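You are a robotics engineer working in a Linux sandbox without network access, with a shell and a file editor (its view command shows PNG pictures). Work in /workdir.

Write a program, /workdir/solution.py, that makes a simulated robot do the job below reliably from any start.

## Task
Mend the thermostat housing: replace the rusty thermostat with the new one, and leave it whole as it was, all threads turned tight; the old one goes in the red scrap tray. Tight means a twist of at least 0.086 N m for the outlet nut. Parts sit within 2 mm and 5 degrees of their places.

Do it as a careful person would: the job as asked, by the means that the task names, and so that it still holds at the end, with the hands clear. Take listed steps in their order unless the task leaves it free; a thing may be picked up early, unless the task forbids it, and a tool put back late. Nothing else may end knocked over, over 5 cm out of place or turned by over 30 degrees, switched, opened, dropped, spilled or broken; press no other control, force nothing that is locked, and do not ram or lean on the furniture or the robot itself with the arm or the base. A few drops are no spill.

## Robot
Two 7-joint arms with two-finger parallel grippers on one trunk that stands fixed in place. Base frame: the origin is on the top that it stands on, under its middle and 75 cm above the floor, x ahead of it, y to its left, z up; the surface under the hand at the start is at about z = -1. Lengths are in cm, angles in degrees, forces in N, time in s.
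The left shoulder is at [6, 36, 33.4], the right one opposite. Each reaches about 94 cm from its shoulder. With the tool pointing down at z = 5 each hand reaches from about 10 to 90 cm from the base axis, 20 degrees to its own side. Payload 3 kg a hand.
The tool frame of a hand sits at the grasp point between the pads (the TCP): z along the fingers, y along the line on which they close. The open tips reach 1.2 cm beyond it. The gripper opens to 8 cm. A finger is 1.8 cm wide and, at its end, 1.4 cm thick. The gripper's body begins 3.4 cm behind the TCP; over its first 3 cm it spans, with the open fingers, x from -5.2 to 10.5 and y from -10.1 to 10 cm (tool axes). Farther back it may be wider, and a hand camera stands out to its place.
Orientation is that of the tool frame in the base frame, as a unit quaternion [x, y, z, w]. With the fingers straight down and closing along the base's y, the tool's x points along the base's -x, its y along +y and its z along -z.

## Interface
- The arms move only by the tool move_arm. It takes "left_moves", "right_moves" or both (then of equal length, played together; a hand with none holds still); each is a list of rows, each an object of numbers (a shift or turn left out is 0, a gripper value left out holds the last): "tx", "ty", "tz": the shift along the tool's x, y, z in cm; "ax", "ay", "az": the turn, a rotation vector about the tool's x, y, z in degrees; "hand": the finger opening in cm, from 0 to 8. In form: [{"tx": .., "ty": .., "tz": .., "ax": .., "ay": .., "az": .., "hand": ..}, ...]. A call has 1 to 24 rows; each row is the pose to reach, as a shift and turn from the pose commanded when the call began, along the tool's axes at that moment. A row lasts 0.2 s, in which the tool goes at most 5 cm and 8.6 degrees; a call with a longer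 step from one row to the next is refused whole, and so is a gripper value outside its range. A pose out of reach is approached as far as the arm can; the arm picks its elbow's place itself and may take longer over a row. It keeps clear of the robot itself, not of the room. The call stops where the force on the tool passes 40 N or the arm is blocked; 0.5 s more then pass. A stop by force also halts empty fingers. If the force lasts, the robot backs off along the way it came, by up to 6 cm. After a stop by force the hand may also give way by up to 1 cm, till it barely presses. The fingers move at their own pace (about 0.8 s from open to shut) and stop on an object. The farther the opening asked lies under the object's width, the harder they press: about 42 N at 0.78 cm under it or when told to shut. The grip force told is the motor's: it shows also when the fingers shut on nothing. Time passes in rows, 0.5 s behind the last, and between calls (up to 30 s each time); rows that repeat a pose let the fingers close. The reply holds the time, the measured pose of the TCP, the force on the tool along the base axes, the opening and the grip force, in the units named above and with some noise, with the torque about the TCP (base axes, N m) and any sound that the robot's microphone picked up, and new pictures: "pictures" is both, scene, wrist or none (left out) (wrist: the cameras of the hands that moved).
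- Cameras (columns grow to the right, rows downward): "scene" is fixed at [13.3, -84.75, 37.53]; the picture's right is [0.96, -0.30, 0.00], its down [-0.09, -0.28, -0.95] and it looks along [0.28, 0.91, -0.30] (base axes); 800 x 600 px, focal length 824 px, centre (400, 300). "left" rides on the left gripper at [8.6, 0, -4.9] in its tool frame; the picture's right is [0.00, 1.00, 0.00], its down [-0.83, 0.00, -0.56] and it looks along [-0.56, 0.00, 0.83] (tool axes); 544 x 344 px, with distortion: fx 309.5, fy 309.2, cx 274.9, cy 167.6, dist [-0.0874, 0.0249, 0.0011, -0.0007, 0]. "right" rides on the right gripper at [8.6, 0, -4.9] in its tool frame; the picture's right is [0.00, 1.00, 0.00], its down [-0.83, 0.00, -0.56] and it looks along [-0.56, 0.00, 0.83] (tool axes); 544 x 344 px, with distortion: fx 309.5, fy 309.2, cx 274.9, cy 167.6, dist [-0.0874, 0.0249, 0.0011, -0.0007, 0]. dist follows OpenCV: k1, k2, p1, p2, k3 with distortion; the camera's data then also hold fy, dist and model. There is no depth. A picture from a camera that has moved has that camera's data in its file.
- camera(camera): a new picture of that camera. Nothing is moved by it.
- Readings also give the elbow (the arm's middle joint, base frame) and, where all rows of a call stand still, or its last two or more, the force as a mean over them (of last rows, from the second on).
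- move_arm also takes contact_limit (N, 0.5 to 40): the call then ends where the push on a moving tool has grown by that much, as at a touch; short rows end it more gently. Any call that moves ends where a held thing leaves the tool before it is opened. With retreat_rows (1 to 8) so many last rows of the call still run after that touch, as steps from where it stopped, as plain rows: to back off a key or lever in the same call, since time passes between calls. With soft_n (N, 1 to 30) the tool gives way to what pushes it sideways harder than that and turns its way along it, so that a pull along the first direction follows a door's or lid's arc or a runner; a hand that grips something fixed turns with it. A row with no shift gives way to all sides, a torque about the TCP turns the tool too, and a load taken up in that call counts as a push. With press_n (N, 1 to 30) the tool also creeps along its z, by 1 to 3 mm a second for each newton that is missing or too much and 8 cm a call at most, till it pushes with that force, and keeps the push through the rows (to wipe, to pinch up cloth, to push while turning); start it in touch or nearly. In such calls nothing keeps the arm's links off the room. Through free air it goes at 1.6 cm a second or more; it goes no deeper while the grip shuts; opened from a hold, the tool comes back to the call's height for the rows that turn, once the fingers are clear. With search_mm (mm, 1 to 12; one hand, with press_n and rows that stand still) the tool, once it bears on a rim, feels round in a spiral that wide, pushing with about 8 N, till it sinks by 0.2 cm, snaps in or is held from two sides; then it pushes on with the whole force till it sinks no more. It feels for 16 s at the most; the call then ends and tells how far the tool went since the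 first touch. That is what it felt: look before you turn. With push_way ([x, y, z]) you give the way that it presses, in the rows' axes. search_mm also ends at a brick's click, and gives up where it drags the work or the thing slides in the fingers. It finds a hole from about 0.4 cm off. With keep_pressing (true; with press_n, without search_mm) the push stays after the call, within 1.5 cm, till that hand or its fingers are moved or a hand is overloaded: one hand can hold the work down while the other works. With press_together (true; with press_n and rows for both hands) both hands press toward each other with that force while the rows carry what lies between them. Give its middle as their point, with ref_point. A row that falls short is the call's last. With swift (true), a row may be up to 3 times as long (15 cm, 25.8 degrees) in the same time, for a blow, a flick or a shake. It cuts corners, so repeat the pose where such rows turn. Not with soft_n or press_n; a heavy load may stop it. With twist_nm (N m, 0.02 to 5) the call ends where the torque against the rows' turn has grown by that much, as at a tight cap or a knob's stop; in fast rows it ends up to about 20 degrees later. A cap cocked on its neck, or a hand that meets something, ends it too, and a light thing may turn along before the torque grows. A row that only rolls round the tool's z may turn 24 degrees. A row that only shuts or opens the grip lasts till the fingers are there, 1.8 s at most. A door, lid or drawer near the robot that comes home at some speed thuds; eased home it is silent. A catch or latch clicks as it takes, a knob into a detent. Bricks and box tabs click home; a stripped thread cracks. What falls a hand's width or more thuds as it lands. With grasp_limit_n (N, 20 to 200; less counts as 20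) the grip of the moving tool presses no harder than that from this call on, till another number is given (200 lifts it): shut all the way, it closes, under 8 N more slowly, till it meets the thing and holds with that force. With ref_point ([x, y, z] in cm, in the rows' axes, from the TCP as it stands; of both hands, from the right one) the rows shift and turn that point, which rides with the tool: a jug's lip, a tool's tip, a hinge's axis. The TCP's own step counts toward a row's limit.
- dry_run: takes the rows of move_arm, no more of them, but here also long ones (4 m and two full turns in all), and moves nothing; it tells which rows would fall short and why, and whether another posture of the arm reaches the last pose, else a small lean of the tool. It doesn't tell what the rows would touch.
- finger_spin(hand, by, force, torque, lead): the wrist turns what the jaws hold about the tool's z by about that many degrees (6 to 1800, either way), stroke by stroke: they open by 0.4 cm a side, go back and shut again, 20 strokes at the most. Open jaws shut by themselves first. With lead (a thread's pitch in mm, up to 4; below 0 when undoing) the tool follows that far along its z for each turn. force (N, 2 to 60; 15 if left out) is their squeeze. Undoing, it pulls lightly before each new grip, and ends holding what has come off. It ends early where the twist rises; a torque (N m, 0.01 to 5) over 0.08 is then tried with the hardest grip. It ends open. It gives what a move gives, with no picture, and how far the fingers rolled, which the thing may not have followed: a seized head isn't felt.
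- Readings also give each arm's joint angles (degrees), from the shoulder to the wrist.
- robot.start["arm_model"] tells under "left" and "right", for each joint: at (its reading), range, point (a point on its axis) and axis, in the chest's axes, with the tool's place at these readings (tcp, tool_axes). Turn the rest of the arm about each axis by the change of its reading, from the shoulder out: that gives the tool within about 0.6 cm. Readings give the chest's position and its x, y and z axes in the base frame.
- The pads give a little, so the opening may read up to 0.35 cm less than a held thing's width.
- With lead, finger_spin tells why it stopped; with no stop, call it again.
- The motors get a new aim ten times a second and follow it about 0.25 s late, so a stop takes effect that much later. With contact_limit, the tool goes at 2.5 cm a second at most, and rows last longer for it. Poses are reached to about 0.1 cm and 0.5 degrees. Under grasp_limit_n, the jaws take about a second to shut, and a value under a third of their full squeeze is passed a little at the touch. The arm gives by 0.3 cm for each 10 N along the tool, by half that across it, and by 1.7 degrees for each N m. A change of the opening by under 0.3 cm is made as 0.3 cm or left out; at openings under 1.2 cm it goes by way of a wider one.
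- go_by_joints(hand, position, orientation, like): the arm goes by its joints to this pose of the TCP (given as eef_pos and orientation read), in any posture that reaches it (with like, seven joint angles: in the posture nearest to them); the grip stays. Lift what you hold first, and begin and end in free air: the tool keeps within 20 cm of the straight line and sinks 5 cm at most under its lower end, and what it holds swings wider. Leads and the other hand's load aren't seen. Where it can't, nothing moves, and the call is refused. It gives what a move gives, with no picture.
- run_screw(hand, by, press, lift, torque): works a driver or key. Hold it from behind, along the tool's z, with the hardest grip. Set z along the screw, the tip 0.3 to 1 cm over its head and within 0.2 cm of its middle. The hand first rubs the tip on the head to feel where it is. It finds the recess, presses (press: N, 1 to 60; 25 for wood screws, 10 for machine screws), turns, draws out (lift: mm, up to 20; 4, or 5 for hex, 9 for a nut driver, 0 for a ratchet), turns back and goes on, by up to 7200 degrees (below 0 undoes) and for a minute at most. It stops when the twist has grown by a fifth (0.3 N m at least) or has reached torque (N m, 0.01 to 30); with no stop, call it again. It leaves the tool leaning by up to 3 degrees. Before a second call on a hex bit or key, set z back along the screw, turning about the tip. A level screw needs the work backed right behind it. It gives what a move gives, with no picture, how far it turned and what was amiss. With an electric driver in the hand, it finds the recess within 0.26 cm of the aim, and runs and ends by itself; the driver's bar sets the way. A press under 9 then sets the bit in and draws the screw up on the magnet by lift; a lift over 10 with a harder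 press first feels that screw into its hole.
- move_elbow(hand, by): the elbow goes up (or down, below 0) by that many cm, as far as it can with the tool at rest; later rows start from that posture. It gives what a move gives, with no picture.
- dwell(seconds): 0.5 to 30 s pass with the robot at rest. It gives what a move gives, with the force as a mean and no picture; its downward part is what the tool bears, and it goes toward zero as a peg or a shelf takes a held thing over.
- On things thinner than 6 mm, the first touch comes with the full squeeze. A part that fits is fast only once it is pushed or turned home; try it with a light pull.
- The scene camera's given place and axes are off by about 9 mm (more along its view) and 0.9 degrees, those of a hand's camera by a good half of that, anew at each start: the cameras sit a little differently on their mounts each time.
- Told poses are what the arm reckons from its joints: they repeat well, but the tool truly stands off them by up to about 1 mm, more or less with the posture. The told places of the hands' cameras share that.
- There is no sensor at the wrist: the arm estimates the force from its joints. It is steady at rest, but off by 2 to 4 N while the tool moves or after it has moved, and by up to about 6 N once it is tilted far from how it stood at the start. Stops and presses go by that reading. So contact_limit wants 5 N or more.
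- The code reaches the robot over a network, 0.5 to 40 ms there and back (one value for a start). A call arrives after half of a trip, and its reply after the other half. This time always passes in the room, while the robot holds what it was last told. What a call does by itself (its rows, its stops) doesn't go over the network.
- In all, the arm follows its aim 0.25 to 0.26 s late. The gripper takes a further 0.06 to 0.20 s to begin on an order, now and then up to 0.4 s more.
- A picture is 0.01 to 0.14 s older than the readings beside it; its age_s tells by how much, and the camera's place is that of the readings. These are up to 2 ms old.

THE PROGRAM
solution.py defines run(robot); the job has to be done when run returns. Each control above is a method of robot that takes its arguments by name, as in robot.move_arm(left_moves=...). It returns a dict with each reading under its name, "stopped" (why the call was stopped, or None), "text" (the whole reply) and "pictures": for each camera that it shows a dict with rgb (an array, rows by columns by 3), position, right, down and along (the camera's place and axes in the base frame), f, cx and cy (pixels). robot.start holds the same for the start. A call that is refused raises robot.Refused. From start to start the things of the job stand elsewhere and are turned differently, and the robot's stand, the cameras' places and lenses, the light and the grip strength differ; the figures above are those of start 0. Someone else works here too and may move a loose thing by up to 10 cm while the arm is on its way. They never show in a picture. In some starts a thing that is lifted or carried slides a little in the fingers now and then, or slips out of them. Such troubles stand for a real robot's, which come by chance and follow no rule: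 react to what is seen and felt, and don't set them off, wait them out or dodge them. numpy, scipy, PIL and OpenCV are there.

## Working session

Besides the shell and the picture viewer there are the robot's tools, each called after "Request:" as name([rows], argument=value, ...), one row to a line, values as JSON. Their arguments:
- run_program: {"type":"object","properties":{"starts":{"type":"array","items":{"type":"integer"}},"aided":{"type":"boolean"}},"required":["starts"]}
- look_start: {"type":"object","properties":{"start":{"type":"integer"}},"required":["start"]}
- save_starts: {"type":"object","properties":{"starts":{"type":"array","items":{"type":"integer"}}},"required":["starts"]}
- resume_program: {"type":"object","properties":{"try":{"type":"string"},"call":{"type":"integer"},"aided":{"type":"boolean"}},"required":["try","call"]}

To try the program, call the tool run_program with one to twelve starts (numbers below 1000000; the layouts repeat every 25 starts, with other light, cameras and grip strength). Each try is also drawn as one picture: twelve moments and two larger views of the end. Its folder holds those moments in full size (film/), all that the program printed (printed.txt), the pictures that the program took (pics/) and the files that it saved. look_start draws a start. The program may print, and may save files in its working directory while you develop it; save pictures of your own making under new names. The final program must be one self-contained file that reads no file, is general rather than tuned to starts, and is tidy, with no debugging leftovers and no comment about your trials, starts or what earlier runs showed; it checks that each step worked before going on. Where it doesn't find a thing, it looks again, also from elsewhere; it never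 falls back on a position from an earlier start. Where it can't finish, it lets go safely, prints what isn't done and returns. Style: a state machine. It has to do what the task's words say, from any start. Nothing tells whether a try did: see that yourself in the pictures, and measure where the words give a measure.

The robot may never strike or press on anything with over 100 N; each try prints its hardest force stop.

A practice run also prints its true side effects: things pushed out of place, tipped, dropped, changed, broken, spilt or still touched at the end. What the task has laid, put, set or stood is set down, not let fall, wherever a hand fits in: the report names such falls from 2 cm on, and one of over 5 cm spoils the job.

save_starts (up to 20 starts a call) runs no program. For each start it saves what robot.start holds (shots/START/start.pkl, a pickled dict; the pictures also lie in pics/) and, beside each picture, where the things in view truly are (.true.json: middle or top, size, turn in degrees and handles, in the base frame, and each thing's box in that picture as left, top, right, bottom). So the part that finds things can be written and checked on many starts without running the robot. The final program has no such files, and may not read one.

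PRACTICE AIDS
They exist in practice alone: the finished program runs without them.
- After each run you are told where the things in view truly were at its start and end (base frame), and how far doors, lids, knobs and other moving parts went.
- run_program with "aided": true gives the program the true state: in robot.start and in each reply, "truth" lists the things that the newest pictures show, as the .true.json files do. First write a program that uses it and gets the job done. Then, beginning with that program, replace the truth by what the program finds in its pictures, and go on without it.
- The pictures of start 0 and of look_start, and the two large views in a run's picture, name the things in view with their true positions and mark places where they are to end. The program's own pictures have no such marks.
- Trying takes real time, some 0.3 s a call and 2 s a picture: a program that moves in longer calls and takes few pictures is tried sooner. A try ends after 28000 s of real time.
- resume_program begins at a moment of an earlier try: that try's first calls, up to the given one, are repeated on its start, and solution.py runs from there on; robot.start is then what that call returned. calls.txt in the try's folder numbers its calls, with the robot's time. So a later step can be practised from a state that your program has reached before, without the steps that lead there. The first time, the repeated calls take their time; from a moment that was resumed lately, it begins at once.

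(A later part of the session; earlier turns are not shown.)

```bash
cd /workdir && ls && wc -l src/*.py dev/* && cat build.sh && cat src/a_head.py src/b_kin.py src/c_arm.py
```

```text
build.sh
dev
mont.py
pics
runs
shots
solution.py
src
start0
view
    16 src/a_head.py
   151 src/b_kin.py
   138 src/c_arm.py
   131 src/d_solid.py
    46 src/e_parts.py
   252 src/f_see.py
   239 src/g_bench.py
   271 src/h_hand.py
   284 src/i_job.py
    29 dev/aid.py
    83 dev/base0.py
     0 dev/dims.json
    20 dev/e1.py
    24 dev/e10.py
    45 dev/e11.py
    15 dev/e12.py
    21 dev/e13.py
    16 dev/e2.py
    19 dev/e3.py
    15 dev/e4.py
    15 dev/e5.py
    41 dev/e6.py
    51 dev/e7.py
    40 dev/e8.py
    14 dev/e9.py
    47 dev/geo.py
    55 dev/geofit.py
    28 dev/kin0.py
     0 dev/layouts.json
     1 dev/layouts.py
   123 dev/log.py
     1 dev/mount0.npy
    42 dev/off.py
     9 dev/p1.py
    13 dev/p2.py
     3 dev/tr.sh
     9 dev/v.py
    10 dev/z.py
  2317 total
#!/bin/bash
# build.sh [final | RUN CALL [patch.py]]
cd /workdir
if [ "$1" = final ]; then cat src/*.py > solution.py
else cat src/*.py dev/log.py $3 > solution.py
  [ -n "$2" ] && sed -i "s/^RESUME = None/RESUME = ('$1', $2)/" solution.py
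fi
python -c "exec(open('solution.py').read())" && wc -l solution.py
"""Replace the rusty thermostat of a thermostat housing.

Lengths are in cm and angles in degrees. A tool pose is (x, y, z, yaw, tilt): the fingers point down at tilt 0,
the hand camera looks along the yaw, and the tilt is about the line on which the fingers close.
"""
from collections import Counter, namedtuple
from contextlib import suppress
from enum import Enum, auto
from functools import cache
from itertools import product

import cv2
import numpy as np
from scipy import ndimage
from scipy.spatial import ConvexHull
from scipy.spatial.transform import Rotation


# ---------------------------------------------------------------- the robot's shape

SIDES = {'left': 1.0, 'right': -1.0}
SHOULDER = (6.0, 36.0)
LINKS = [(0, 33.4, 0), (0, 0, -90), (0, 31.6, 90), (8.25, 0, 90), (-8.25, 38.4, -90), (0, 0, 90), (8.8, 20.7, 90)]
JOINT_SIGN = np.array([1, 1, 1, -1, 1, -1, 1.0])
JOINT_ZERO = np.array([0, 0, 0, 0, 0, 180, 180.0])
# The sixth joint is kept above zero, where the wrist would flip over.
JOINT_LOW = np.array([-164, -99, -164, 6, -164, 0, -209.0])
JOINT_HIGH = np.array([164, 99, 164, 174, 164, 179, 119.0])
# Capsules as (link, one end, other end, radius); link 7 is the tool frame.
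ARM_CAPSULES = [
    (0, (-10, 0, 0), (-2, 0, 1), 9.5), (0, (0, 0, 6), (0, 0, 20), 6.8),
    (1, (0, -1, -10), (0, -5, 0), 6.0), (1, (0, -7, 0), (0, 7, 0), 6.0),
    (2, (0, 0, 5), (0, -10, 1), 6.0), (2, (0, -12, 0), (0, -22, 0), 6.0),
    (3, (1, 0, -7), (8.25, 4, 0), 5.6), (4, (0, 0, -5.5), (0, 0, 5.5), 5.5), (4, (0, 0, 4), (-8.25, 8, 0), 5.6),
    (5, (0, 0, -28), (0, 0, -21), 5.6), (5, (0, 3, -18), (0, 5, -16), 4.5), (5, (0, 8, -13), (0, 9, -5), 3.2),
    (5, (0, 8, 0), (0, 0, 0), 4.8), (6, (4, 0, 0), (8.8, 0, 0), 4.8), (6, (8.8, 4, 0), (8.8, -6, 0), 4.6),
    (7, (3, 0, -12.5), (6, 0, -12.5), 3.0), (7, (0, -7.7, -9.2), (0, 7.7, -9.2), 3.0),
    (7, (0, -8, -5.6), (0, 8, -5.6), 2.3), (7, (8.7, 0, -5.3), (8.7, 0, -5.3), 2.0),
    (7, (-4, -1.2, -5.9), (-4, 1.2, -5.9), 1.9), (7, (-3.6, 0, -9), (-3.6, 0, -9), 2.4)]
MAST_CAPSULES = [((0, 0, 1), (0, 0, 5), 5.0), ((-8, 0, 10), (4.3, 0, 10), 2.8), ((0, 0, 11), (-14, 0, 80), 1.8)]
ARMS_APART = 1.2


def heading(angle):
    """The level unit vector(s) at this angle from the base's x."""
    angle = np.radians(angle)
    return np.stack([np.cos(angle), np.sin(angle)], -1)


def bearing(vector):
    return np.degrees(np.arctan2(vector[..., 1], vector[..., 0]))


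def wrap(angle, period=360.0):
    return (angle + period / 2) % period - period / 2


def turn_z(angle):
    c, s = heading(angle)
    return np.array([[c, -s, 0], [s, c, 0], [0, 0, 1.0]])


def tool_axes(pose):
    """Rotation matrices of tool poses."""
    pose = np.asarray(pose, float)
    yaw, tilt = np.radians(pose[..., 3]), np.radians(pose[..., 4])
    c, s, ct, st = np.cos(yaw), np.sin(yaw), np.cos(tilt), np.sin(tilt)
    return np.stack([np.stack([-c * ct, -s * ct, st], -1), np.stack([-s, c, 0 * c], -1),
                     np.stack([-c * st, -s * st, -ct], -1)], -1)


def pose_of(frame):
    """The tool pose nearest to a frame."""
    return np.array([*frame[:3, 3], bearing(frame[:, 1]) - 90, np.degrees(np.arctan2(frame[2, 0], -frame[2, 2]))])


def link_frames(joints, side):
    """Frames of the links 0 to 7 for any batch of joint angles. The left arm is the right one's mirror image."""
    angles = np.radians(np.asarray(joints) * JOINT_SIGN + JOINT_ZERO)
    frame = np.zeros(angles.shape[:-1] + (4, 4)) + np.diag([1, -SIDES[side], 1, 1])
    frame[..., :2, 3] = SHOULDER[0], SIDES[side] * SHOULDER[1]
    frames = [frame]
    for i, (a, d, twist) in enumerate(LINKS):
        c, s = np.cos(angles[..., i]), np.sin(angles[..., i])
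        ct, st = heading(twist)
        step = np.zeros_like(frame)
        step[..., :3, 0] = np.stack([c, s * ct, s * st], -1)
        step[..., :3, 1] = np.stack([-s, c * ct, c * st], -1)
        step[..., :3, 2] = 0, -st, ct
        step[..., :, 3] = a, -st * d, ct * d, 1
        frame = frame @ step
        frames.append(frame)
    frames[-1] = frames[-1] * [1, -SIDES[side], 1, 1]
    return np.stack(frames, -3)


def roll_out(joints, paths, side):
    """Joint angles along each of a batch of tool paths, and how far the tool falls short on them."""
    joints = np.tile(np.asarray(joints, float), (len(paths), 1))
    wanted = tool_axes(paths)
    track, short = [], []
    for k in range(paths.shape[1]):
        for attempt in range(3):
            frames = link_frames(joints, side)
            tool = frames[:, 7]
            turn = 0.5 * np.cross(tool[:, :3, :3], wanted[:, k], axis=1).sum(2)
            error = np.concatenate([(paths[:, k, :3] - tool[:, :3, 3]) / 30, turn], 1)
            if attempt == 2:
                break
            axes = frames[:, 1:, :3, 2] * (-SIDES[side] * JOINT_SIGN)[:, None]
            levers = np.cross(axes, tool[:, None, :3, 3] - frames[:, 1:, :3, 3]) / 30
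            columns = np.concatenate([levers, axes], 2)
            gram = columns.transpose(0, 2, 1) @ columns + 1e-3 * np.eye(6)
            step = np.degrees(columns @ np.linalg.solve(gram, error[..., None]))[..., 0]
            joints = np.clip(joints + np.clip(step, -25, 25), JOINT_LOW, JOINT_HIGH)
        track.append(joints)
        short.append(30 * np.linalg.norm(error, axis=1))
    return np.stack(track, 1), np.stack(short, 1)


def capsule_balls(capsules):
    """Rows of (link, x, y, z, radius) that fill the capsules."""
    balls = []
    for link, a, b, radius in capsules:
        count = 1 + int(np.ceil(np.linalg.norm(np.subtract(a, b)) / (1.3 * radius)))
        balls += [(link, *point, radius) for point in np.linspace(a, b, count)]
    return np.array(balls)


ARM_BALLS = capsule_balls([c for c in ARM_CAPSULES if c[0] >= 3])


def ball_centres(frames, balls=ARM_BALLS):
    own = frames[..., balls[:, 0].astype(int), :3, :]
    return np.einsum('...nij,nj->...ni', own[..., :3], balls[:, 1:4]) + own[..., 3]


def placed_capsules(joints, side, last_link=7):
    frames = link_frames(joints, side)
    return [(frames[link, :3] @ (*a, 1), frames[link, :3] @ (*b, 1), radius)
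            for link, a, b, radius in ARM_CAPSULES if link <= last_link]


def capsule_distance(points, capsules):
    """Distance from each point to the nearest of the capsules."""
    nearest = np.full(points.shape[:-1], np.inf)
    for a, b, radius in capsules:
        along, offset = np.subtract(b, a), points - a
        share = np.clip(offset @ along / (along @ along + 1e-9), 0, 1)
        offset = offset - share[..., None] * along
        nearest = np.minimum(nearest, np.sqrt(np.einsum('...i,...i', offset, offset)) - radius)
    return nearest


def self_clearance(track, side, other_joints):
    """How far an arm stays from the mast, the other arm and its own column."""
    other = 'left' if side == 'right' else 'right'
    frames = link_frames(track, side)
    centres = ball_centres(frames)
    gaps = np.minimum(capsule_distance(centres, MAST_CAPSULES),
                      capsule_distance(centres, placed_capsules(other_joints, other)) - ARMS_APART) - ARM_BALLS[:, 4]
    outer = ARM_BALLS[:, 0] >= 6
    own = capsule_distance(centres[..., outer, :], placed_capsules(np.zeros(7), side, 0))
    shoulder = frames[..., 1, :3, :]
    local = np.einsum('...ij,...ni->...nj', shoulder[..., :3], centres[..., outer, :] - shoulder[..., None, :, 3])
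    own = np.minimum(own, capsule_distance(local, [c[1:] for c in ARM_CAPSULES if c[0] == 1]))
    return np.minimum(gaps.min(-1), (own - ARM_BALLS[outer, 4]).min(-1)), centres


# ---------------------------------------------------------------- driving one arm

class Trouble(Exception):
    """A step did not work."""


class OutOfReach(Trouble):
    """No hand gets to where a step needs it."""


def raised(pose, by):
    return np.add(pose, (0, 0, by, 0, 0))


def turned(pose, by):
    return np.add(pose, (0, 0, 0, by, 0))


def subdivide(path, step, turn):
    """The poses after the first one along a path, no more than step and turn apart."""
    poses = []
    for a, b in zip(path[:-1], path[1:]):
        change = np.subtract(b, a)
        count = max(np.linalg.norm(change[:3]) / step, np.linalg.norm(change[3:]) / turn)
        poses += list(np.linspace(a, b, 1 + max(1, int(np.ceil(count - 1e-6))))[1:])
    return poses


class Arm:
    """One arm: its newest readings and the pose it was last told to take."""

    def __init__(self, robot, side):
        self.robot, self.side, self.sign = robot, side, SIDES[side]
        self.mount, self.calibrated, self.table_colour = np.zeros(6), False, None
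        self.read(robot.start)
        self.adopt()

    def read(self, reply):
        self.reply = reply
        self.position = np.array(reply[self.side + '_eef_pos'])
        self.axes = Rotation.from_quat(reply[self.side + '_orientation']).as_matrix()
        self.frame = np.vstack([np.column_stack([self.axes, self.position]), (0, 0, 0, 1)])
        self.joints = np.array(reply[self.side + '_joint angles'])
        self.gap = reply[self.side + '_finger_gap']
        self.force = np.array(reply[self.side + '_wrist_force'])
        self.twist = reply[self.side + '_ft_torque'][2]
        return reply['stopped']

    def stands_at(self, pose, distance, angle):
        miss = Rotation.from_matrix(self.axes.T @ tool_axes(pose)).magnitude()
        return np.linalg.norm(self.position - pose[:3]) < distance and np.degrees(miss) < angle

    def adopt(self):
        """Go on from where the tool stands."""
        self.aim = self.position, self.axes
        self.pose = pose_of(self.frame)

    def rows(self, poses):
        position, axes = self.aim
        rows, before = [], np.zeros(3)
        for pose in poses:
            turn = Rotation.from_matrix(axes.T @ tool_axes(pose)).as_rotvec(degrees=True)
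            long_way = turn * (1 - 360 / max(np.linalg.norm(turn), 1e-9))
            before = min(turn, long_way, key=lambda option: np.linalg.norm(option - before))
            values = [*(axes.T @ (pose[:3] - position)), *before]
            rows.append(dict(zip(('tx', 'ty', 'tz', 'ax', 'ay', 'az'), (round(float(v), 4) for v in values))))
        return rows

    def play(self, poses, openings=None, **options):
        """Go through the poses, a row each. Returns why the arm stopped, or None."""
        for first in range(0, len(poses), 24):
            part = np.array(poses[first:first + 24])
            rows = self.rows(part)
            for row, opening in zip(rows, (openings or [])[first:]):
                row['hand'] = float(opening)
            stopped = self.read(self.robot.move_arm(**{self.side + '_moves': rows}, **options))
            if not stopped and not self.stands_at(part[-1], 1.5, 4.0):
                stopped = 'fell short'
            if stopped:
                self.adopt()
                return stopped
            self.pose = part[-1]
            self.aim = self.pose[:3], tool_axes(self.pose)
        return None

    def go(self, *path, opening=None, step=4.0, turn=7.5, **options):
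        """Go along a path by so many cm and degrees a row. Returns why the arm stopped, or None."""
        path = np.array([self.pose, *path])
        path[1:, 3] -= 360 * np.round((path[1, 3] - path[0, 3]) / 360)
        poses = subdivide(path, step, turn)
        return self.play(poses, None if opening is None else [opening] * len(poses), **options)

    def move(self, *path, **options):
        """Go along a path on which nothing is expected to stop the tool."""
        stopped = self.go(*path, **options)
        if stopped:
            raise Trouble(f'the {self.side} arm stopped: {stopped}')

    def settle(self, pose, tolerance):
        """Go to a pose in free air and take out what the tool misses it by."""
        self.move(pose, step=1.0)
        for _ in range(8):
            miss = self.position - pose[:3]
            if np.linalg.norm(miss * (1, 1, 0.4)) < tolerance and self.stands_at(pose, 1.0, 0.6):
                break
            self.aim = self.aim[0] + 0.6 * miss, self.aim[1] if self.stands_at(pose, 1.0, 0.6) else self.axes
            self.move(pose)

    def jaws(self, opening, limit=200):
        self.move(self.pose, opening=opening, grasp_limit_n=limit)
        return self.gap

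    def is_held_back(self):
        """Whether what the jaws grip resists a light pull upward."""
        pose, bearing_down = self.pose, self.force[2]
        self.move(raised(pose, 0.35), step=0.12)
        pull = bearing_down - self.force[2]
        self.move(pose, step=0.12)
        return pull > 3.5

    def reaches(self, path):
        try:
            reply = self.robot.dry_run(**{self.side + '_moves': self.rows(path)})
        except self.robot.Refused:
            return False
        return 'fall short' not in reply['text']

    def take_posture(self, joints):
        """Go to these joint angles through free air."""
        tool = link_frames(joints, self.side)[7]
        stopped = self.read(self.robot.go_by_joints(
            hand=self.side, position=tool[:3, 3].tolist(), like=[float(angle) for angle in joints],
            orientation=Rotation.from_matrix(tool[:3, :3]).as_quat().tolist()))
        self.adopt()
        if stopped:
            raise Trouble(f'the {self.side} arm stopped: {stopped}')
```

```bash
cd /workdir && cat src/d_solid.py src/e_parts.py src/f_see.py
```

```text
# ---------------------------------------------------------------- the things' shapes

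def frame_at(position, yaw=0.0):
    frame = np.eye(4)
    frame[:3, :3], frame[:3, 3] = turn_z(yaw), position
    return frame


def nudge(change):
    """The frame of a shift and a rotation vector in radians."""
    frame = frame_at(change[:3])
    frame[:3, :3] = Rotation.from_rotvec(change[3:]).as_matrix()
    return frame


def carried(frame, points):
    return points @ frame[:3, :3].T + frame[:3, 3]


def within(frame, points):
    return (points - frame[:3, 3]) @ frame[:3, :3]


def angle_between(frame, other):
    return np.degrees(np.arccos(np.clip((np.trace(frame[:3, :3].T @ other[:3, :3]) - 1) / 2, -1, 1)))


class Solid:
    """A convex piece of one paint. Only the outline of a crisp one is measured."""

    def __init__(self, paint, corners, crisp=True):
        self.paint, self.corners, self.crisp = paint, np.asarray(corners, float), crisp
        self.faces = np.unique(ConvexHull(self.corners).equations.round(5), axis=0)
        self.centre = self.corners.mean(0)
        self.radius = np.linalg.norm(self.corners - self.centre, axis=1).max()

    def hit(self, origin, rays):
        """How far each unit ray goes before it meets the solid."""
        lengths = np.full(len(rays), np.inf)
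        toward = self.centre - origin
        near = rays @ toward > np.sqrt(max(toward @ toward - self.radius ** 2, 0))
        if near.any():
            slope = rays[near] @ self.faces[:, :3].T + 1e-12
            reach = -(self.faces[:, :3] @ origin + self.faces[:, 3]) / slope
            enter, leave = np.where(slope < 0, reach, 0).max(1), np.where(slope > 0, reach, np.inf).min(1)
            lengths[near] = np.where(enter < leave, enter, np.inf)
        return lengths


def rings(profile, sides):
    around = heading(np.arange(sides) * 360 / sides)
    return np.concatenate([np.column_stack([radius * around, np.full(sides, z)]) for radius, z in profile])


def post(paint, *profile, at=(0, 0), sides=24, crisp=True):
    """An upright solid from (radius, height) pairs."""
    return Solid(paint, rings(profile, sides) + (*at, 0), crisp)


def spout(paint, *profile, angle, height, crisp=True):
    """A level solid from (radius, distance from the middle) pairs."""
    return Solid(paint, carried(frame_at((0, 0, height), angle), rings(profile, 16)[:, [2, 1, 0]]), crisp)


def block(paint, xs, ys, zs, crisp=True):
    return Solid(paint, [(x, y, z) for x in xs for y in ys for z in zs], crisp)


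BULK_WAYS = np.vstack([rings(heading(np.array([0, 27, 60])), 8), (0, 0, 1)])

# How high over a thing's bottom the fingertips stand, its width there, the jaws' opening, and the angles that fit.
Grip = namedtuple('Grip', 'tips width opening yaws tilts', defaults=[range(0, 360, 20), (0, -15, 15, 30, 42)])


class Thing:
    """Something rigid, the parts that it bears, and the frame in which it was last known to be."""

    def __init__(self, name, solids, frame=None, period=360, grip=None):
        self.name, self.own_solids, self.frame, self.period, self.grip = name, solids, frame, period, grip
        self.bear({})

    def bear(self, parts):
        """From now on it bears these parts, each in a frame relative to its own."""
        self.parts = parts
        self.solids = self.own_solids + [Solid(solid.paint, carried(frame, solid.corners), solid.crisp)
                                         for part, frame in parts.items() for solid in part.solids]
        self.corners = np.vstack([solid.corners for solid in self.solids])
        self.radius = np.linalg.norm(self.corners[:, :2], axis=1).max()
        self.bulk = (self.corners @ BULK_WAYS.T).max(0)

    def distance(self, points):
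        """Roughly how far the points are from it."""
        local = within(self.frame, points)
        distances = np.linalg.norm(local, axis=-1) - self.bulk.max()
        near = distances < 12
        distances[near] = (local[near] @ BULK_WAYS.T - self.bulk).max(-1)
        return distances

    @property
    def alike_all_round(self):
        return self.period <= 60

    @property
    def top(self):
        return carried(self.frame, self.corners)[:, 2].max()

    @property
    def place(self):
        return self.frame[:3, 3]

    @property
    def yaw(self):
        return bearing(self.frame[:, 0])

    @property
    def lean(self):
        return np.degrees(np.arccos(np.clip(self.frame[2, 2], -1, 1)))


def first_hits(things, origin, targets):
    """For the rays toward the targets: the solids that they may meet, which one each meets (-1: none), and where."""
    rays = targets - origin
    rays /= np.linalg.norm(rays, axis=1, keepdims=True)
    solids, lengths = [], [np.full(len(rays), 1e6)]
    for thing in things:
        local = within(thing.frame, origin), rays @ thing.frame[:3, :3]
        solids += thing.solids
        lengths += [solid.hit(*local) for solid in thing.solids]
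    return solids, np.argmin(lengths, 0) - 1, origin + np.min(lengths, 0)[:, None] * rays


STUD_ANGLES = np.array([0.0, 120.0, 240.0])
STUDS = 5.0 * heading(STUD_ANGLES)
THERMOSTAT_SEAT, OUTLET_SEAT, NUT_SEAT, STUD_TOP = 2.2, 5.2, 7.2, 8.3
PITCH, THREAD_FLATS = 0.125, 36
TRAY_FLOOR = 0.4
NUT_PINCH, NUT_SLACK = 1.1, 1.85
ROUND = 1


def webs(paint, zs):
    corners = block(paint, (3.3, 4.3), (-0.3, 0.3), zs).corners
    return [Solid(paint, corners @ turn_z(angle).T, crisp=False) for angle in STUD_ANGLES]


def thermostat_solids(metal, rubber):
    return [post(metal, (1.4, 0), (1.4, 2.6), crisp=False), post(rubber, (2.7, 2.6), (2.7, 2.83), sides=36),
            post(metal, (2.37, 2.83), (2.37, 2.85), sides=36), post(metal, (1.0, 2.83), (1.0, 3.9), (0.82, 4.1))]


def finger_solids(gap):
    solids = []
    for ys in np.outer([1, -1], gap / 2 + np.array([0, 0.4, 0.94, 1.43, 2.2])):
        solids += [block('black', (-0.87, 0.87), ys[:2], (-3, 1), crisp=False),
                   block('black', (-0.87, 0.87), ys[1:3], (-3, 1)), block('grey', (-0.87, 0.87), ys[2:4], (-0.6, 1)),
                   block('grey', (-1, 1), ys[2::2], (-3, -0.6), crisp=False)]
    return solids


HOUSING = [block('black', (-4.4, 6.1), (-6.4, 6.4), (0, 0.6), crisp=False),
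           block('grey', (-4.5, 6.2), (-6.5, 6.5), (0.6, 0.65)), post('grey', (3.47, 0.65), (3.47, 5.2), sides=36),
           spout('grey', (1.41, 3), (1.41, 7.5), angle=180, height=2.8),
           spout('grey', (0.9, 3), (0.9, 8), angle=-60, height=2.8),
           spout('brass', (1.0, 3.3), (1.0, 4.6), angle=60, height=2.8, crisp=False),
           spout('green', (0.75, 4.6), (0.75, 6.62), angle=60, height=2.8), *webs('grey', (0.65, 4.8)),
           *(post('grey', (0.92, 0.65), (0.92, 5.2), at=stud) for stud in STUDS),
           *(post('grey', (0.39, 5.2), (0.39, 8.1), (0.26, STUD_TOP), at=stud, sides=16) for stud in STUDS)]
OUTLET = [post('black', (3.49, 0), (3.49, 0.6), sides=36), post('black', (2.45, 0.6), (2.45, 1.7)),
          post('black', (1.6, 1.7), (1.6, 5.5)), post('black', (1.71, 5.5), (1.59, 6)), *webs('black', (0, 1.2)),
          *(post('black', (0.92, 0), (0.92, 2), at=stud) for stud in STUDS)]
NUT = [post('brass', (0.8, 0), (0.85, 0.12)),
       Solid('brass', np.vstack([rings([(0.75, 0.12), (0.75, 1.0)], 6), rings([(0.62, 1.1)], 18)]))]
TRAY = [Solid('red', np.vstack([rings([(0.6, 0), (1.2, 3)], 12) + (x, y, 0) for x in (-6.3, 6.3) for y in (-4.3, 4.3)]))]
LEAFLET = [Solid('plain', [(x, y, z) for y in (-21, 21) for x, z in ((0, 0), (0.3, 0), (13.6, 26.5))]),
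           block('plain', (0.3, 19.3), (-21, 21), (0, 0.3), crisp=False)]


# ---------------------------------------------------------------- seeing

# Mean and spread of log(red / green), log(blue / green) and log brightness, each relative to the blue table top.
PAINTS = {
    'table': ((0.0, 0.0, -0.1), (0.06, 0.055, 0.5)),
    'grey': ((0.20, -0.24, 0.45), (0.06, 0.07, 0.40)),
    'black': ((0.19, -0.20, -0.9), (0.08, 0.09, 0.45)),
    'brass': ((0.38, -0.85, 0.25), (0.08, 0.22, 0.5)),
    'rust': ((0.75, -0.7, -0.15), (0.18, 0.2, 0.5)),
    'green': ((-0.85, -0.85, 0.0), (0.35, 0.25, 0.5)),
    'red': ((1.4, -0.25, -0.4), (0.35, 0.15, 0.55))}
MIXES = {'plain': {'grey': 1, 'black': 1}, 'rubber': {'grey': 0.5, 'black': 1}, 'brown': {'rust': 1, 'brass': 1}}
MOUNT_LEEWAY = np.array([0.4, 0.4, 0.8, 0.008, 0.008, 0.008])


class Picture:
    """A hand camera's picture, with the odds of each paint at each pixel."""

    def __init__(self, shot, arm, body):
        self.arm = arm
        self.told = frame_at(shot['position'])
        self.told[:3, :3] = np.column_stack([shot['right'], shot['down'], shot['along']])
        self.focus, self.centre = np.array([shot['f'], shot['fy']]), np.array([shot['cx'], shot['cy']])
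        self.distortion = shot['dist']
        self.fingers = Thing('fingers', finger_solids(arm.gap), arm.frame)
        self.rgb = cv2.GaussianBlur(np.float32(shot['rgb']), (0, 0), 0.7)
        red, green, blue = np.moveaxis(np.log(self.rgb + 4), 2, 0)
        colour = np.stack([red - green, blue - green, (red + green + blue) / 3], -1)
        known = arm.table_colour
        blueness = np.percentile((blue - red)[green > 3.5], 88) if known is None else known[1] - known[0]
        bluish = (blue - red > blueness - 0.15) & (green > 3.5)
        if known is None or bluish.mean() > 0.03:
            arm.table_colour = np.median(colour[bluish], 0)
        colour -= arm.table_colour
        odds = [(1 + (((colour - np.float32(mean)) / np.float32(spread)) ** 2).sum(2) / 8) ** -5.5 / np.prod(spread)
                for mean, spread in PAINTS.values()]
        self.odds = dict(zip(PAINTS, np.float32(odds / (sum(odds) + 1e-3))))
        for mix, shares in MIXES.items():
            self.odds[mix] = sum(share * self.odds[paint] for paint, share in shares.items())
        self.clear = np.ones(self.rgb.shape[:2], np.float32)
        ball = rings([(0.5, -1), (1.1, -0.4), (1.1, 0.4), (0.5, 1)], 8)
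        for a, b, radius in body:
            self.hide(np.vstack([a + radius * ball, b + radius * ball]))
        self.beside_robot = self.clear > 0
        for solid in self.fingers.solids:
            self.hide(carried(arm.frame, solid.corners * (1, 1, 1.3)))

    def hide(self, corners):
        corners = corners[within(self.frame, corners)[:, 2] > 1]
        if len(corners):
            cv2.fillConvexPoly(self.clear, cv2.convexHull(np.int32(self.pixels(corners))), 0)

    def hide_thing(self, thing):
        for solid in thing.solids:
            self.hide(carried(thing.frame, solid.corners))

    @property
    def frame(self):
        return self.told @ nudge(self.arm.mount)

    def pixels(self, points):
        local = within(self.frame, points)
        x, y = np.moveaxis(local[..., :2] / np.maximum(local[..., 2:], 0.1), -1, 0)
        k1, k2, p1, p2, _ = self.distortion
        r2 = np.minimum(x * x + y * y, 2)
        scale = 1 + k1 * r2 + k2 * r2 * r2 + 2 * (p1 * np.clip(y, -2, 2) + p2 * np.clip(x, -2, 2))
        return np.stack([x * scale + p2 * r2, y * scale + p1 * r2], -1) * self.focus + self.centre

    def shows(self, points, margin=4):
        pixels = self.pixels(points)
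        inside = np.clip(pixels, margin, np.subtract(self.rgb.shape[1::-1], 1 + margin))
        return (pixels == inside).all(-1) & self.beside_robot[np.int32(inside[..., 1]), np.int32(inside[..., 0])]

    def outline(self, thing, others, spacing):
        """Points on a thing's visible outline, the step of one pixel outward at each, and the paint inside."""
        camera = self.frame
        points, steps, owners = [np.zeros((0, 3))], [np.zeros((0, 3))], []
        for index, solid in enumerate(thing.solids):
            corners = carried(thing.frame, solid.corners)
            local = within(camera, corners)
            if not solid.crisp or local[:, 2].min() < 0.5:
                continue
            flat = local[:, :2] / local[:, 2:] * self.focus
            hull = cv2.convexHull(np.float32(flat), returnPoints=False)[:, 0]
            after = np.roll(hull, -1)
            lengths = np.minimum(np.linalg.norm(flat[after] - flat[hull], axis=1), 600)
            along = np.interp(np.arange(0.5, lengths.sum(), spacing), np.r_[0, lengths.cumsum()], range(len(hull) + 1))
            edge = along.astype(int)
            tangents = corners[after[edge]] - corners[hull[edge]]
            found = corners[hull[edge]] + (along - edge)[:, None] * tangents
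            outward = np.cross(tangents, found - camera[:3, 3])
            size = within(camera, found)[:, 2:] / self.focus[0]
            points.append(found)
            steps.append(size * outward / np.linalg.norm(outward, axis=1, keepdims=True))
            owners += [index] * len(found)
        points, steps, owners = np.concatenate(points), np.concatenate(steps), np.array(owners, int)
        seen = self.shows(points)
        points, steps, owners = points[seen], steps[seen], owners[seen]
        targets = np.concatenate([points + offset * steps for offset in (-0.5, 0.5, 2.5)])
        solids, met, _ = first_hits([thing, *others], camera[:3, 3], targets)
        paints = np.array([solid.paint for solid in solids] + [''])
        inner, outer, beyond = met.reshape(3, -1)
        keep = (inner == owners) & (paints[outer] != paints[owners]) & (paints[beyond] == paints[outer])
        return points[keep], steps[keep], paints[owners[keep]]

    def edges(self, points, steps, paints, reach):
        """How many pixels outward of each outline point the picture has its edge, and how sure that is."""
        offsets = np.arange(-reach - 3, reach + 4)
        where = np.float32(self.pixels(points[:, None] + offsets[:, None] * steps[:, None]))
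        colours = cv2.remap(self.rgb, where, None, cv2.INTER_LINEAR, borderMode=cv2.BORDER_REPLICATE)
        odds = np.zeros(where.shape[:2])
        for paint in set(paints):
            odds[paints == paint] = cv2.remap(self.odds[paint], where[paints == paint], None, cv2.INTER_LINEAR)
        slope = np.linalg.norm(colours[:, 3:-1] - colours[:, 1:-3], axis=2)
        before, here, after = slope[:, :-2], slope[:, 1:-1], slope[:, 2:]
        inside, outside = np.maximum(odds[:, :-6], odds[:, 1:-5]), np.minimum(odds[:, 5:-1], odds[:, 6:])
        sure = (here > before) * (here >= after) * here / (here + 10) * np.clip(1.5 * (inside - outside), 0, 1)
        best = np.arange(len(points)), np.argmax(sure / (1 + (offsets[3:-3] / reach) ** 2), 1)
        shift = 0.5 * (after - before)[best] / np.maximum((2 * here - before - after)[best], 1e-3)
        return offsets[3:-3][best[1]] + np.clip(shift, -0.5, 0.5), sure[best]


def levers(frame, points, ways):
    """How far the points go along their ways for each shift and turn of a frame that carries them."""
    ways = ways @ frame[:3, :3]
    return np.hstack([ways, np.cross(within(frame, points), ways)])


def align(pictures, thing, others, freedom, yaw=0.0, calibrate=False, reaches=(10, 6, 4, 3, 2)):
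    """Move a thing till its outline lies on the pictures' edges. Returns the share that does.

    The freedom is how far it may shift and turn, along level axes at the yaw. Calibrating also moves the camera.
    """
    arm = pictures[0].arm
    frame, pivot = thing.frame, frame_at(thing.place, yaw)
    leeway = np.r_[freedom[:3], np.radians(freedom[3:]), MOUNT_LEEWAY * calibrate]
    change, share = np.r_[np.zeros(6), arm.mount * calibrate], 0.0
    for reach in reaches:
        rows, misses, weights, slack = [], [], [], []
        for picture in pictures:
            jobs = [(thing, [*others, picture.fingers], 1)] + [(picture.fingers, [], 0)] * calibrate
            for measured, hiding, moves in jobs:
                points, steps, paints = picture.outline(measured, hiding, 3.0)
                if len(points):
                    miss, sure = picture.edges(points, steps, paints, reach)
                    gain = steps / (steps ** 2).sum(1, keepdims=True)
                    rows.append(np.hstack([moves * levers(pivot, points, gain), -levers(picture.frame, points, gain)]))
                    misses.append(miss)
                    weights.append(sure)
                    slack.append(1.0 + 0.04 * np.linalg.norm(gain, axis=1))
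        if sum(map(len, rows)) < 10:
            return 0.0
        rows, misses, weights = np.concatenate(rows), np.concatenate(misses), np.concatenate(weights)
        wanted, scaled, left = misses + rows @ change, rows * leeway, misses
        for scale in reach * np.array([1, 0.5, 0.3, 0.3]):
            weighted = scaled.T * weights / (1 + (left / scale) ** 2) ** 2 / 2.0
            change = leeway * np.linalg.solve(weighted @ scaled + np.eye(12), weighted @ wanted)
            left = wanted - rows @ change
        share = np.mean((abs(left) < np.concatenate(slack)) & (weights > 0.15))
        thing.frame = pivot @ nudge(change[:6]) @ np.linalg.inv(pivot) @ frame
        if calibrate:
            arm.mount = change[6:]
    return share


def plan_view(pictures, points, paints):
    """The odds of each paint at a grid of points, over all the pictures that show them."""
    total, count = [0.015] * len(paints), 0.1
    for picture in pictures:
        where = np.float32(picture.pixels(points))
        shown = cv2.remap(picture.clear, where, None, cv2.INTER_NEAREST)
        total = [known + shown * cv2.remap(picture.odds[paint], where, None, cv2.INTER_LINEAR)
                 for known, paint in zip(total, paints)]
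        count = count + shown
    return [known / count for known in total]


def probes(thing, eye, ground):
    """Points on a thing and on the ground round it as seen from the eye, and their paints."""
    corners = carried(thing.frame, thing.corners)
    floor = corners[:, 2].min()
    shadow = (eye + (corners - eye) * (eye[2] - floor) / (eye[2] - corners[:, 2:]))[:, :2]
    margin = 0.16 * np.ptp(shadow, axis=0)
    xs, ys = np.linspace(shadow.min(0) - margin, shadow.max(0) + margin, 30).T
    targets = np.stack([*np.meshgrid(xs, ys), np.full((30, 30), floor)], -1).reshape(-1, 3)
    solids, met, points = first_hits([thing], eye, targets)
    away, nearest = ndimage.distance_transform_edt(met.reshape(30, 30) < 0, return_indices=True)
    heights = points.reshape(30, 30, 3)[tuple(nearest)].reshape(-1, 3)[:, 2:]
    keep = (away.ravel() < 3.2) & (away.ravel() != 1)
    points = eye + (targets - eye) * (eye[2] - heights) / (eye[2] - floor)
    return points[keep], [solids[index].paint if index >= 0 else ground for index in met[keep]]


def likely_frames(pictures, thing, frames, span, cell, ground, count):
    """The best matches of a thing's paints among the frames, each shifted by up to span in x and y."""
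    centre = frames[0][:3, 3]
    eye = pictures[0].frame[:3, 3] if len(pictures) == 1 else centre + (0, 0, 200)
    sets = [probes(Thing(thing.name, thing.solids, frame), eye, ground) for frame in frames]
    sets = [(np.int32(np.round((points - centre) / (cell, cell, 2 * cell))), paints) for points, paints in sets]
    pad = max(abs(cells[:, :2]).max() for cells, _ in sets)
    half = np.int32(np.divide(span, cell))
    grid = np.stack(np.meshgrid(*(cell * np.arange(-n - pad, n + pad + 1) for n in half), 0, indexing='ij'), -1)
    wanted = {(level, paint) for cells, paints in sets for level, paint in zip(cells[:, 2], paints)}
    layers = {}
    for level in {level for level, _ in wanted}:
        keys = [key for key in wanted if key[0] == level]
        points = grid[:, :, 0] + centre + (0, 0, 2 * cell * level)
        layers.update(zip(keys, plan_view(pictures, points, [paint for _, paint in keys])))
    scores = []
    for cells, paints in sets:
        sums = {paint: np.zeros(2 * half + 1, np.float32) for paint in set(paints)}
        for (i, j, level), paint in zip(cells + (pad, pad, 0), paints):
            sums[paint] += layers[level, paint][i:i + 2 * half[0] + 1, j:j + 2 * half[1] + 1]
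        scores.append(np.average([np.log(0.05 + total / paints.count(paint)) for paint, total in sums.items()], 0,
                                 [min(paints.count(paint), 8) for paint in sums]))
    scores, found = np.array(scores), []
    for _ in range(count):
        k, i, j = np.unravel_index(scores.argmax(), scores.shape)
        found.append((np.exp(scores[k, i, j]), frame_at((*cell * ((i, j) - half), 0)) @ frames[k]))
        for layer, frame in zip(scores, frames):
            if angle_between(frame, frames[k]) < 35:
                cv2.circle(layer, (int(j), int(i)), int(0.6 * thing.radius / cell), -9, -1)
    return found


def spot(pictures, thing, frames, span, others, count, rise=0.0):
    """Put a thing where its paints and its outline match best, but not on one of its kind. Returns how well they do."""
    cell, results = 0.25 * thing.radius ** 0.5, []
    for score, thing.frame in likely_frames(pictures, thing, frames, span, cell, 'table', count):
        if not results or score > 0.7 * results[0][1]:
            share = align(pictures, thing, others, (2, 2, rise, 0, 0, 10), reaches=(10, 6, 4, 3))
            if not any(other.name == thing.name and np.linalg.norm(other.place - thing.place) < 1 for other in others):
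                results.append((share * score, score, thing.frame))
    match, _, thing.frame = max(results, key=lambda result: result[0], default=(0, 0, frames[0]))
    return match


def seat_camera(pictures):
    """Find roughly how the camera sits on its mount, from the fingers that it shows."""
    arm, fingers = pictures[0].arm, pictures[0].fingers
    shifts = np.mgrid[-1.4:1.5:0.1, -1.4:1.5:0.1, -2.4:2.5:0.15].reshape(3, -1).T
    points, steps, paints = pictures[0].outline(fingers, [], 12)
    scores = np.zeros(len(shifts))
    for point, step, paint in zip(points, steps, paints):
        moved = point - shifts @ pictures[0].frame[:3, :3].T
        where = np.float32(pictures[0].pixels(np.stack([moved - 3 * step, moved + 3 * step])))
        for picture in pictures:
            inside, outside = cv2.remap(picture.odds[paint], where, None, cv2.INTER_LINEAR, None, cv2.BORDER_REPLICATE)
            scores += inside * (1.2 - outside)
    arm.mount = np.r_[arm.mount[:3] + shifts[scores.argmax()], np.zeros(3)]
```

```bash
cd /workdir && cat src/g_bench.py
```

```text
# ---------------------------------------------------------------- getting about and finding things

# Joint angles from where an arm begins its work to where it waits; it swings folded up, clear of the walls.
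SWING = np.array([[60, -22, 0, 135, 0, 67, 0], [20, -35, 0, 150, 0, 65, 0],
                  [-80, -35, 0, 150, 0, 65, 0], [-90, 0, 0, 110, 0, 70, 0.0]])
READY, ASIDE = SWING[0], SWING[-1]
HUB = np.array([26.0, 0.0, 24.0])
FARTHEST_X = 56.0
TABLE_CELLS = np.stack(np.meshgrid(np.arange(0.0, FARTHEST_X), np.arange(-60.0, 61), indexing='ij'), -1)
# What a way costs: beginning it afresh, changing arms for it, a way that is hard to go, and one that cannot be gone.
FRESH_START, CHANGE_OF_ARMS, AWKWARD, HOPELESS = 5.0, 15.0, 20.0, 100.0


def routes(start, tasks, heights):
    """Ways from a pose through each task's poses: up, across straight or by the hub, turning either way, and down."""
    options = []
    short_turn = wrap(tasks[:, 0, 3] - start[3])
    for turn in (short_turn, short_turn - np.copysign(360, short_turn)):
        work = tasks.copy()
        work[..., 3] += (start[3] + turn - tasks[:, 0, 3])[:, None]
        first = np.tile(start, (len(tasks), 1, 1))
        straight = np.linspace(first[:, 0], work[:, 0], 5, axis=1)
        straight[..., 2] = np.maximum(straight[..., 2], heights[:, None])
        detour = straight[:, [0, 0, 2, 4, 4]]
        detour[:, 1:4, :3] = HUB
        options += [np.concatenate([first, across, work], 1) for across in (straight, detour)]
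    return np.stack(options)


def shortfall(margins, least, wanted):
    """The cost of the narrowest margin along each way."""
    margin = margins.min(1)
    return HOPELESS * (margin < least) + AWKWARD * np.clip((wanted - margin) / (wanted - least), 0, 2) ** 2


def view_tasks(place, yaws, heights):
    """Poses from which the hand camera shows a place."""
    return np.array([[[*(place[:2] - heading(yaw) * (slope * (height + 5) - 8.6)), place[2] + height, yaw, 0]]
                     for height in heights for slope in (0.6, 0.85) for yaw in yaws])


class Bench:
    """The things on the table, and the arms that move among them."""

    def __init__(self, robot, things):
        self.robot, self.things = robot, list(things)
        self.arms = [Arm(robot, side) for side in SIDES]
        self.arm = None
        self.table, self.bare = -0.5, None
        self.held, self.hold = None, None
        self.homes = {}

    def other(self, arm):
        return self.arms[1 - self.arms.index(arm)]

    def host(self, part):
        """The thing that bears a part, or the part itself."""
        return next((thing for thing in self.things if part in thing.parts), part)

    def frame(self, part):
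        host = self.host(part)
        return part.frame if host is part else host.frame @ host.parts[part]

    def around(self, thing):
        return [other for other in [*self.things, self.held] if other not in (thing, None)]

    def crossing_heights(self, start, ends):
        """How high the tool has to go so that its load and its body pass over what stands near each straight way."""
        hang, width = 2.5, 9.0
        if self.held:
            load = carried(self.arm.frame @ self.hold, self.held.corners) - self.arm.position
            hang, width = 1.0 - load[:, 2].min(), np.linalg.norm(load[:, :2], axis=1).max() + 3.5
        ways = np.linspace(start[:3], ends[:, :3], 24) * (1, 1, 0) + (0, 0, self.table + 2)
        heights = np.full(len(ends), self.table + hang + 0.5)
        for thing in self.things:
            if thing.top < HUB[2]:
                distance = thing.distance(ways).min(0)
                heights = np.maximum(heights, thing.top + np.select([distance < width, distance < 15], [hang, 0], -99))
        return heights

    def rate(self, arm, tasks, opening=3.0, spare=None, afresh=True):
        """The best way for an arm through each task, and what it costs. The spare thing is meant to be touched."""
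        joints, others = (READY, ASIDE) if afresh else (arm.joints, self.other(arm).joints)
        start = pose_of(link_frames(READY, arm.side)[7]) if afresh else arm.pose
        options = routes(start, tasks, self.crossing_heights(start, tasks[:, 0]))
        ways = options.reshape(-1, *options.shape[2:])
        poses = np.linspace(ways[:, :-1], ways[:, 1:], 5, axis=2)[:, :, 1:].reshape(len(ways), -1, 5)
        track, short = roll_out(joints, poses, arm.side)
        poses, track, short = poses[:, 3:], track[:, 3:], short[:, 3:]
        own, centres = self_clearance(track, arm.side, others)
        fingers = np.array([(0, side * (opening / 2 + y), z) for side in (-1, 1) for y, z in ((0.6, -0.4), (1.3, -2))])
        tips = poses[:, :, None, :3] + np.einsum('...ij,nj->...ni', tool_axes(poses), fingers)
        room = (np.minimum(centres[..., 2] - self.table, FARTHEST_X - centres[..., 0]) - ARM_BALLS[:, 4]).min(-1)
        centres, radii = np.concatenate([centres, tips], 2), np.r_[ARM_BALLS[:, 4], [1.3] * len(fingers)]
        for thing in self.things:
            if thing is not spare:
                room = np.minimum(room, (thing.distance(centres) - radii).min(-1))
        play = np.minimum(track - JOINT_LOW, JOINT_HIGH - track).min(-1)
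        costs = (shortfall(own, 0.5, 6) + shortfall(room, 0.3, 3) + shortfall(play, 1.5, 12)
                 + HOPELESS * (short.max(1) > 1) + (abs(np.diff(ways, axis=1)).sum(1) * (2, 2, 2, 1, 2)).sum(1) / 100)
        if self.held:
            costs += (ways[:, :, 2].max(1) - ways[:, -1, 2]) / 2
        costs = costs.reshape(len(options), -1)
        return costs.min(0), options[costs.argmin(0), range(len(tasks))]

    def approach(self, tasks, opening=None, spare=None, extra=lambda arm: 0.0):
        """Bring a hand above the first pose of the easiest task. Returns which task that is."""
        @cache
        def rated(arm, afresh):
            costs, ways = self.rate(arm, np.array(tasks), opening or self.arm.gap + 1, spare, afresh)
            return costs + extra(arm), ways

        options = [(self.arm, False, 0), (self.arm, True, FRESH_START)]
        options += [] if self.held else [(self.other(self.arm), True, CHANGE_OF_ARMS)]
        if rated(self.arm, False)[0].min() > FRESH_START:
            options.sort(key=lambda option: rated(*option[:2])[0].min() + option[2])
        for arm, afresh, _ in options[:1] + [option for option in options[1:] if option[1]]:
            costs, ways = rated(arm, afresh)
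            if afresh and costs.min() < HOPELESS:
                self.take_up(arm)
            for index in np.argsort(costs)[:24]:
                if costs[index] < HOPELESS and arm.reaches(ways[index][1:]):
                    arm.move(ways[index][1], step=2.5)
                    arm.move(*ways[index][2:6], opening=None if self.held else opening, step=2.0 if self.held else 4.0)
                    return index
        raise OutOfReach('no hand gets there')

    def withdraw(self):
        """Lift the working hand clear of everything, into the posture from which it begins."""
        arm = self.arm
        ready = pose_of(link_frames(READY, arm.side)[7])
        _, (way,) = self.rate(arm, np.array([[ready]]), afresh=False)
        arm.move(way[1], step=2.5)
        arm.play(subdivide(way[1:], 4.0, 7.5))
        with suppress(self.robot.Refused):
            arm.take_posture(READY)

    def take_up(self, arm):
        """Let this arm work, with the other one out of its way."""
        way_in = SWING[-2::-1] if self.arm else [READY]
        if self.arm:
            self.withdraw()
        if arm is not self.arm:
            self.arm = None
            for joints in SWING[1:]:
                self.other(arm).take_posture(joints)
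            for joints in way_in:
                arm.take_posture(joints)
            self.arm = arm

    def look(self, arm=None):
        arm = arm or self.arm
        other = self.other(arm)
        body = MAST_CAPSULES + placed_capsules(arm.joints, arm.side, 3) + placed_capsules(other.joints, other.side)
        picture = Picture(self.robot.camera(camera=arm.side)['pictures'][arm.side], arm, body)
        if self.held:
            self.held.frame = arm.frame @ self.hold
            picture.hide_thing(self.held)
        return picture

    def sees(self, thing, picture):
        """Bring a thing's frame up to date from a picture. Returns whether the picture shows it."""
        before, others = thing.frame, self.around(thing)
        rise = 0.0 if picture.arm.calibrated else 1.0
        seen = align([picture], thing, others, (0.7, 0.7, rise, 0, 0, 5)) > 0.45
        if not seen:
            frames = [frame_at(before[:3, 3], yaw) @ frame_at(-before[:3, 3]) @ before
                      for yaw in np.arange(0, thing.period, 10) - thing.period // 20 * 10]
            seen = (spot([picture], thing, frames, (18, 18), others, 8, rise) > 0.25
                    and align([picture], thing, others, (0.7, 0.7, rise, 0, 0, 5)) > 0.5)
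        thing.frame = frame_at((0, 0, before[2, 3] - thing.place[2])) @ thing.frame if seen else before
        return seen

    def find(self, thing):
        """Look for a thing, from elsewhere if need be. Returns whether it was in view, where it was thought to be."""
        before, place = thing.frame, thing.place
        if self.sees(thing, self.look()):
            return np.linalg.norm(thing.place - place) < 1.5
        elsewhere = sorted(((x, y, place[2]) for x in (12, 30) for y in (-40, -20, 0, 20, 40)),
                           key=lambda guess: np.linalg.norm(guess - place))
        for guess, yaw in [(place, 130), (place, 60), (place, 200), *product(elsewhere, (70, 180))]:
            thing.frame = frame_at(guess - place) @ before
            with suppress(OutOfReach):
                self.approach(view_tasks(thing.place, -self.arm.sign * (yaw + np.arange(-40, 41, 20)), (22, 32)))
                if self.sees(thing, self.look()):
                    return False
        thing.frame = before
        raise Trouble(f'the {thing.name} is not to be seen')

    def calibrate(self, thing):
        """Measure the camera's mount from views all round a thing; the first camera also measures the table's height."""
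        arm, pictures, places = self.arm, [], []
        for yaw, opening in ((50, 7.0), (130, 4.0), (210, 1.5)):
            yaws = -arm.sign * (yaw + np.arange(-30, 31, 15))
            tasks = view_tasks(thing.place + (0, 0, 4), yaws, (10, 14, 20, 28))
            with suppress(OutOfReach):
                self.approach(tasks, opening, thing, lambda other: tasks[:, 0, 2] - 13 + HOPELESS * (other is not arm))
                arm.jaws(opening)
                picture = self.look()
                if self.sees(thing, picture):
                    pictures.append(picture)
                    places.append(thing.place)
        if len(places) < 2 or np.ptp(places, axis=0).max() > 1.5:
            self.find(thing)
            raise Trouble(f'the {thing.name} was not seen in one place from two sides')
        freedom = 1, 1, not self.other(arm).calibrated, 0, 0, 5
        if align(pictures, thing, self.around(thing), freedom, calibrate=True, reaches=(16, 10, 6, 4, 3, 2, 2)) < 0.45:
            raise Trouble(f'the views of the {thing.name} do not agree')
        arm.calibrated = True

    def set_table(self, height):
        """All the things stand on a table of this height."""
        self.table = height
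        for thing in self.things:
            thing.frame = frame_at((*thing.place[:2], height), thing.yaw)

    def cells(self):
        return np.dstack([TABLE_CELLS, np.full(TABLE_CELLS.shape[:2], self.table)])

    def map_table(self, pictures):
        """Note which cells are bare table top, but for the parts that stand on it."""
        bare = [plan_view([picture], self.cells(), ['table'])[0] > 0.5 for picture in pictures]
        parts = [thing.distance(self.cells()) < 1.5 for thing in self.things if thing.grip]
        self.bare = ndimage.binary_closing(np.any(bare + parts, 0))

    def free_places(self, thing, margin, near, count):
        """Places apart from each other where a thing can stand on the table, the nearest first."""
        cells = self.cells()
        room = np.min([ndimage.distance_transform_edt(self.bare)]
                      + [other.distance(cells) for other in self.things if other is not thing], 0)
        cells, places = cells[room > thing.radius + margin], []
        while len(cells) and len(places) < count:
            places.append(cells[np.linalg.norm(cells[:, :2] - near[:2], axis=1).argmin()])
            cells = cells[np.linalg.norm(cells - places[-1], axis=1) > 3]
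        if not places:
            raise Trouble(f'there is no room for the {thing.name}')
        return places
```

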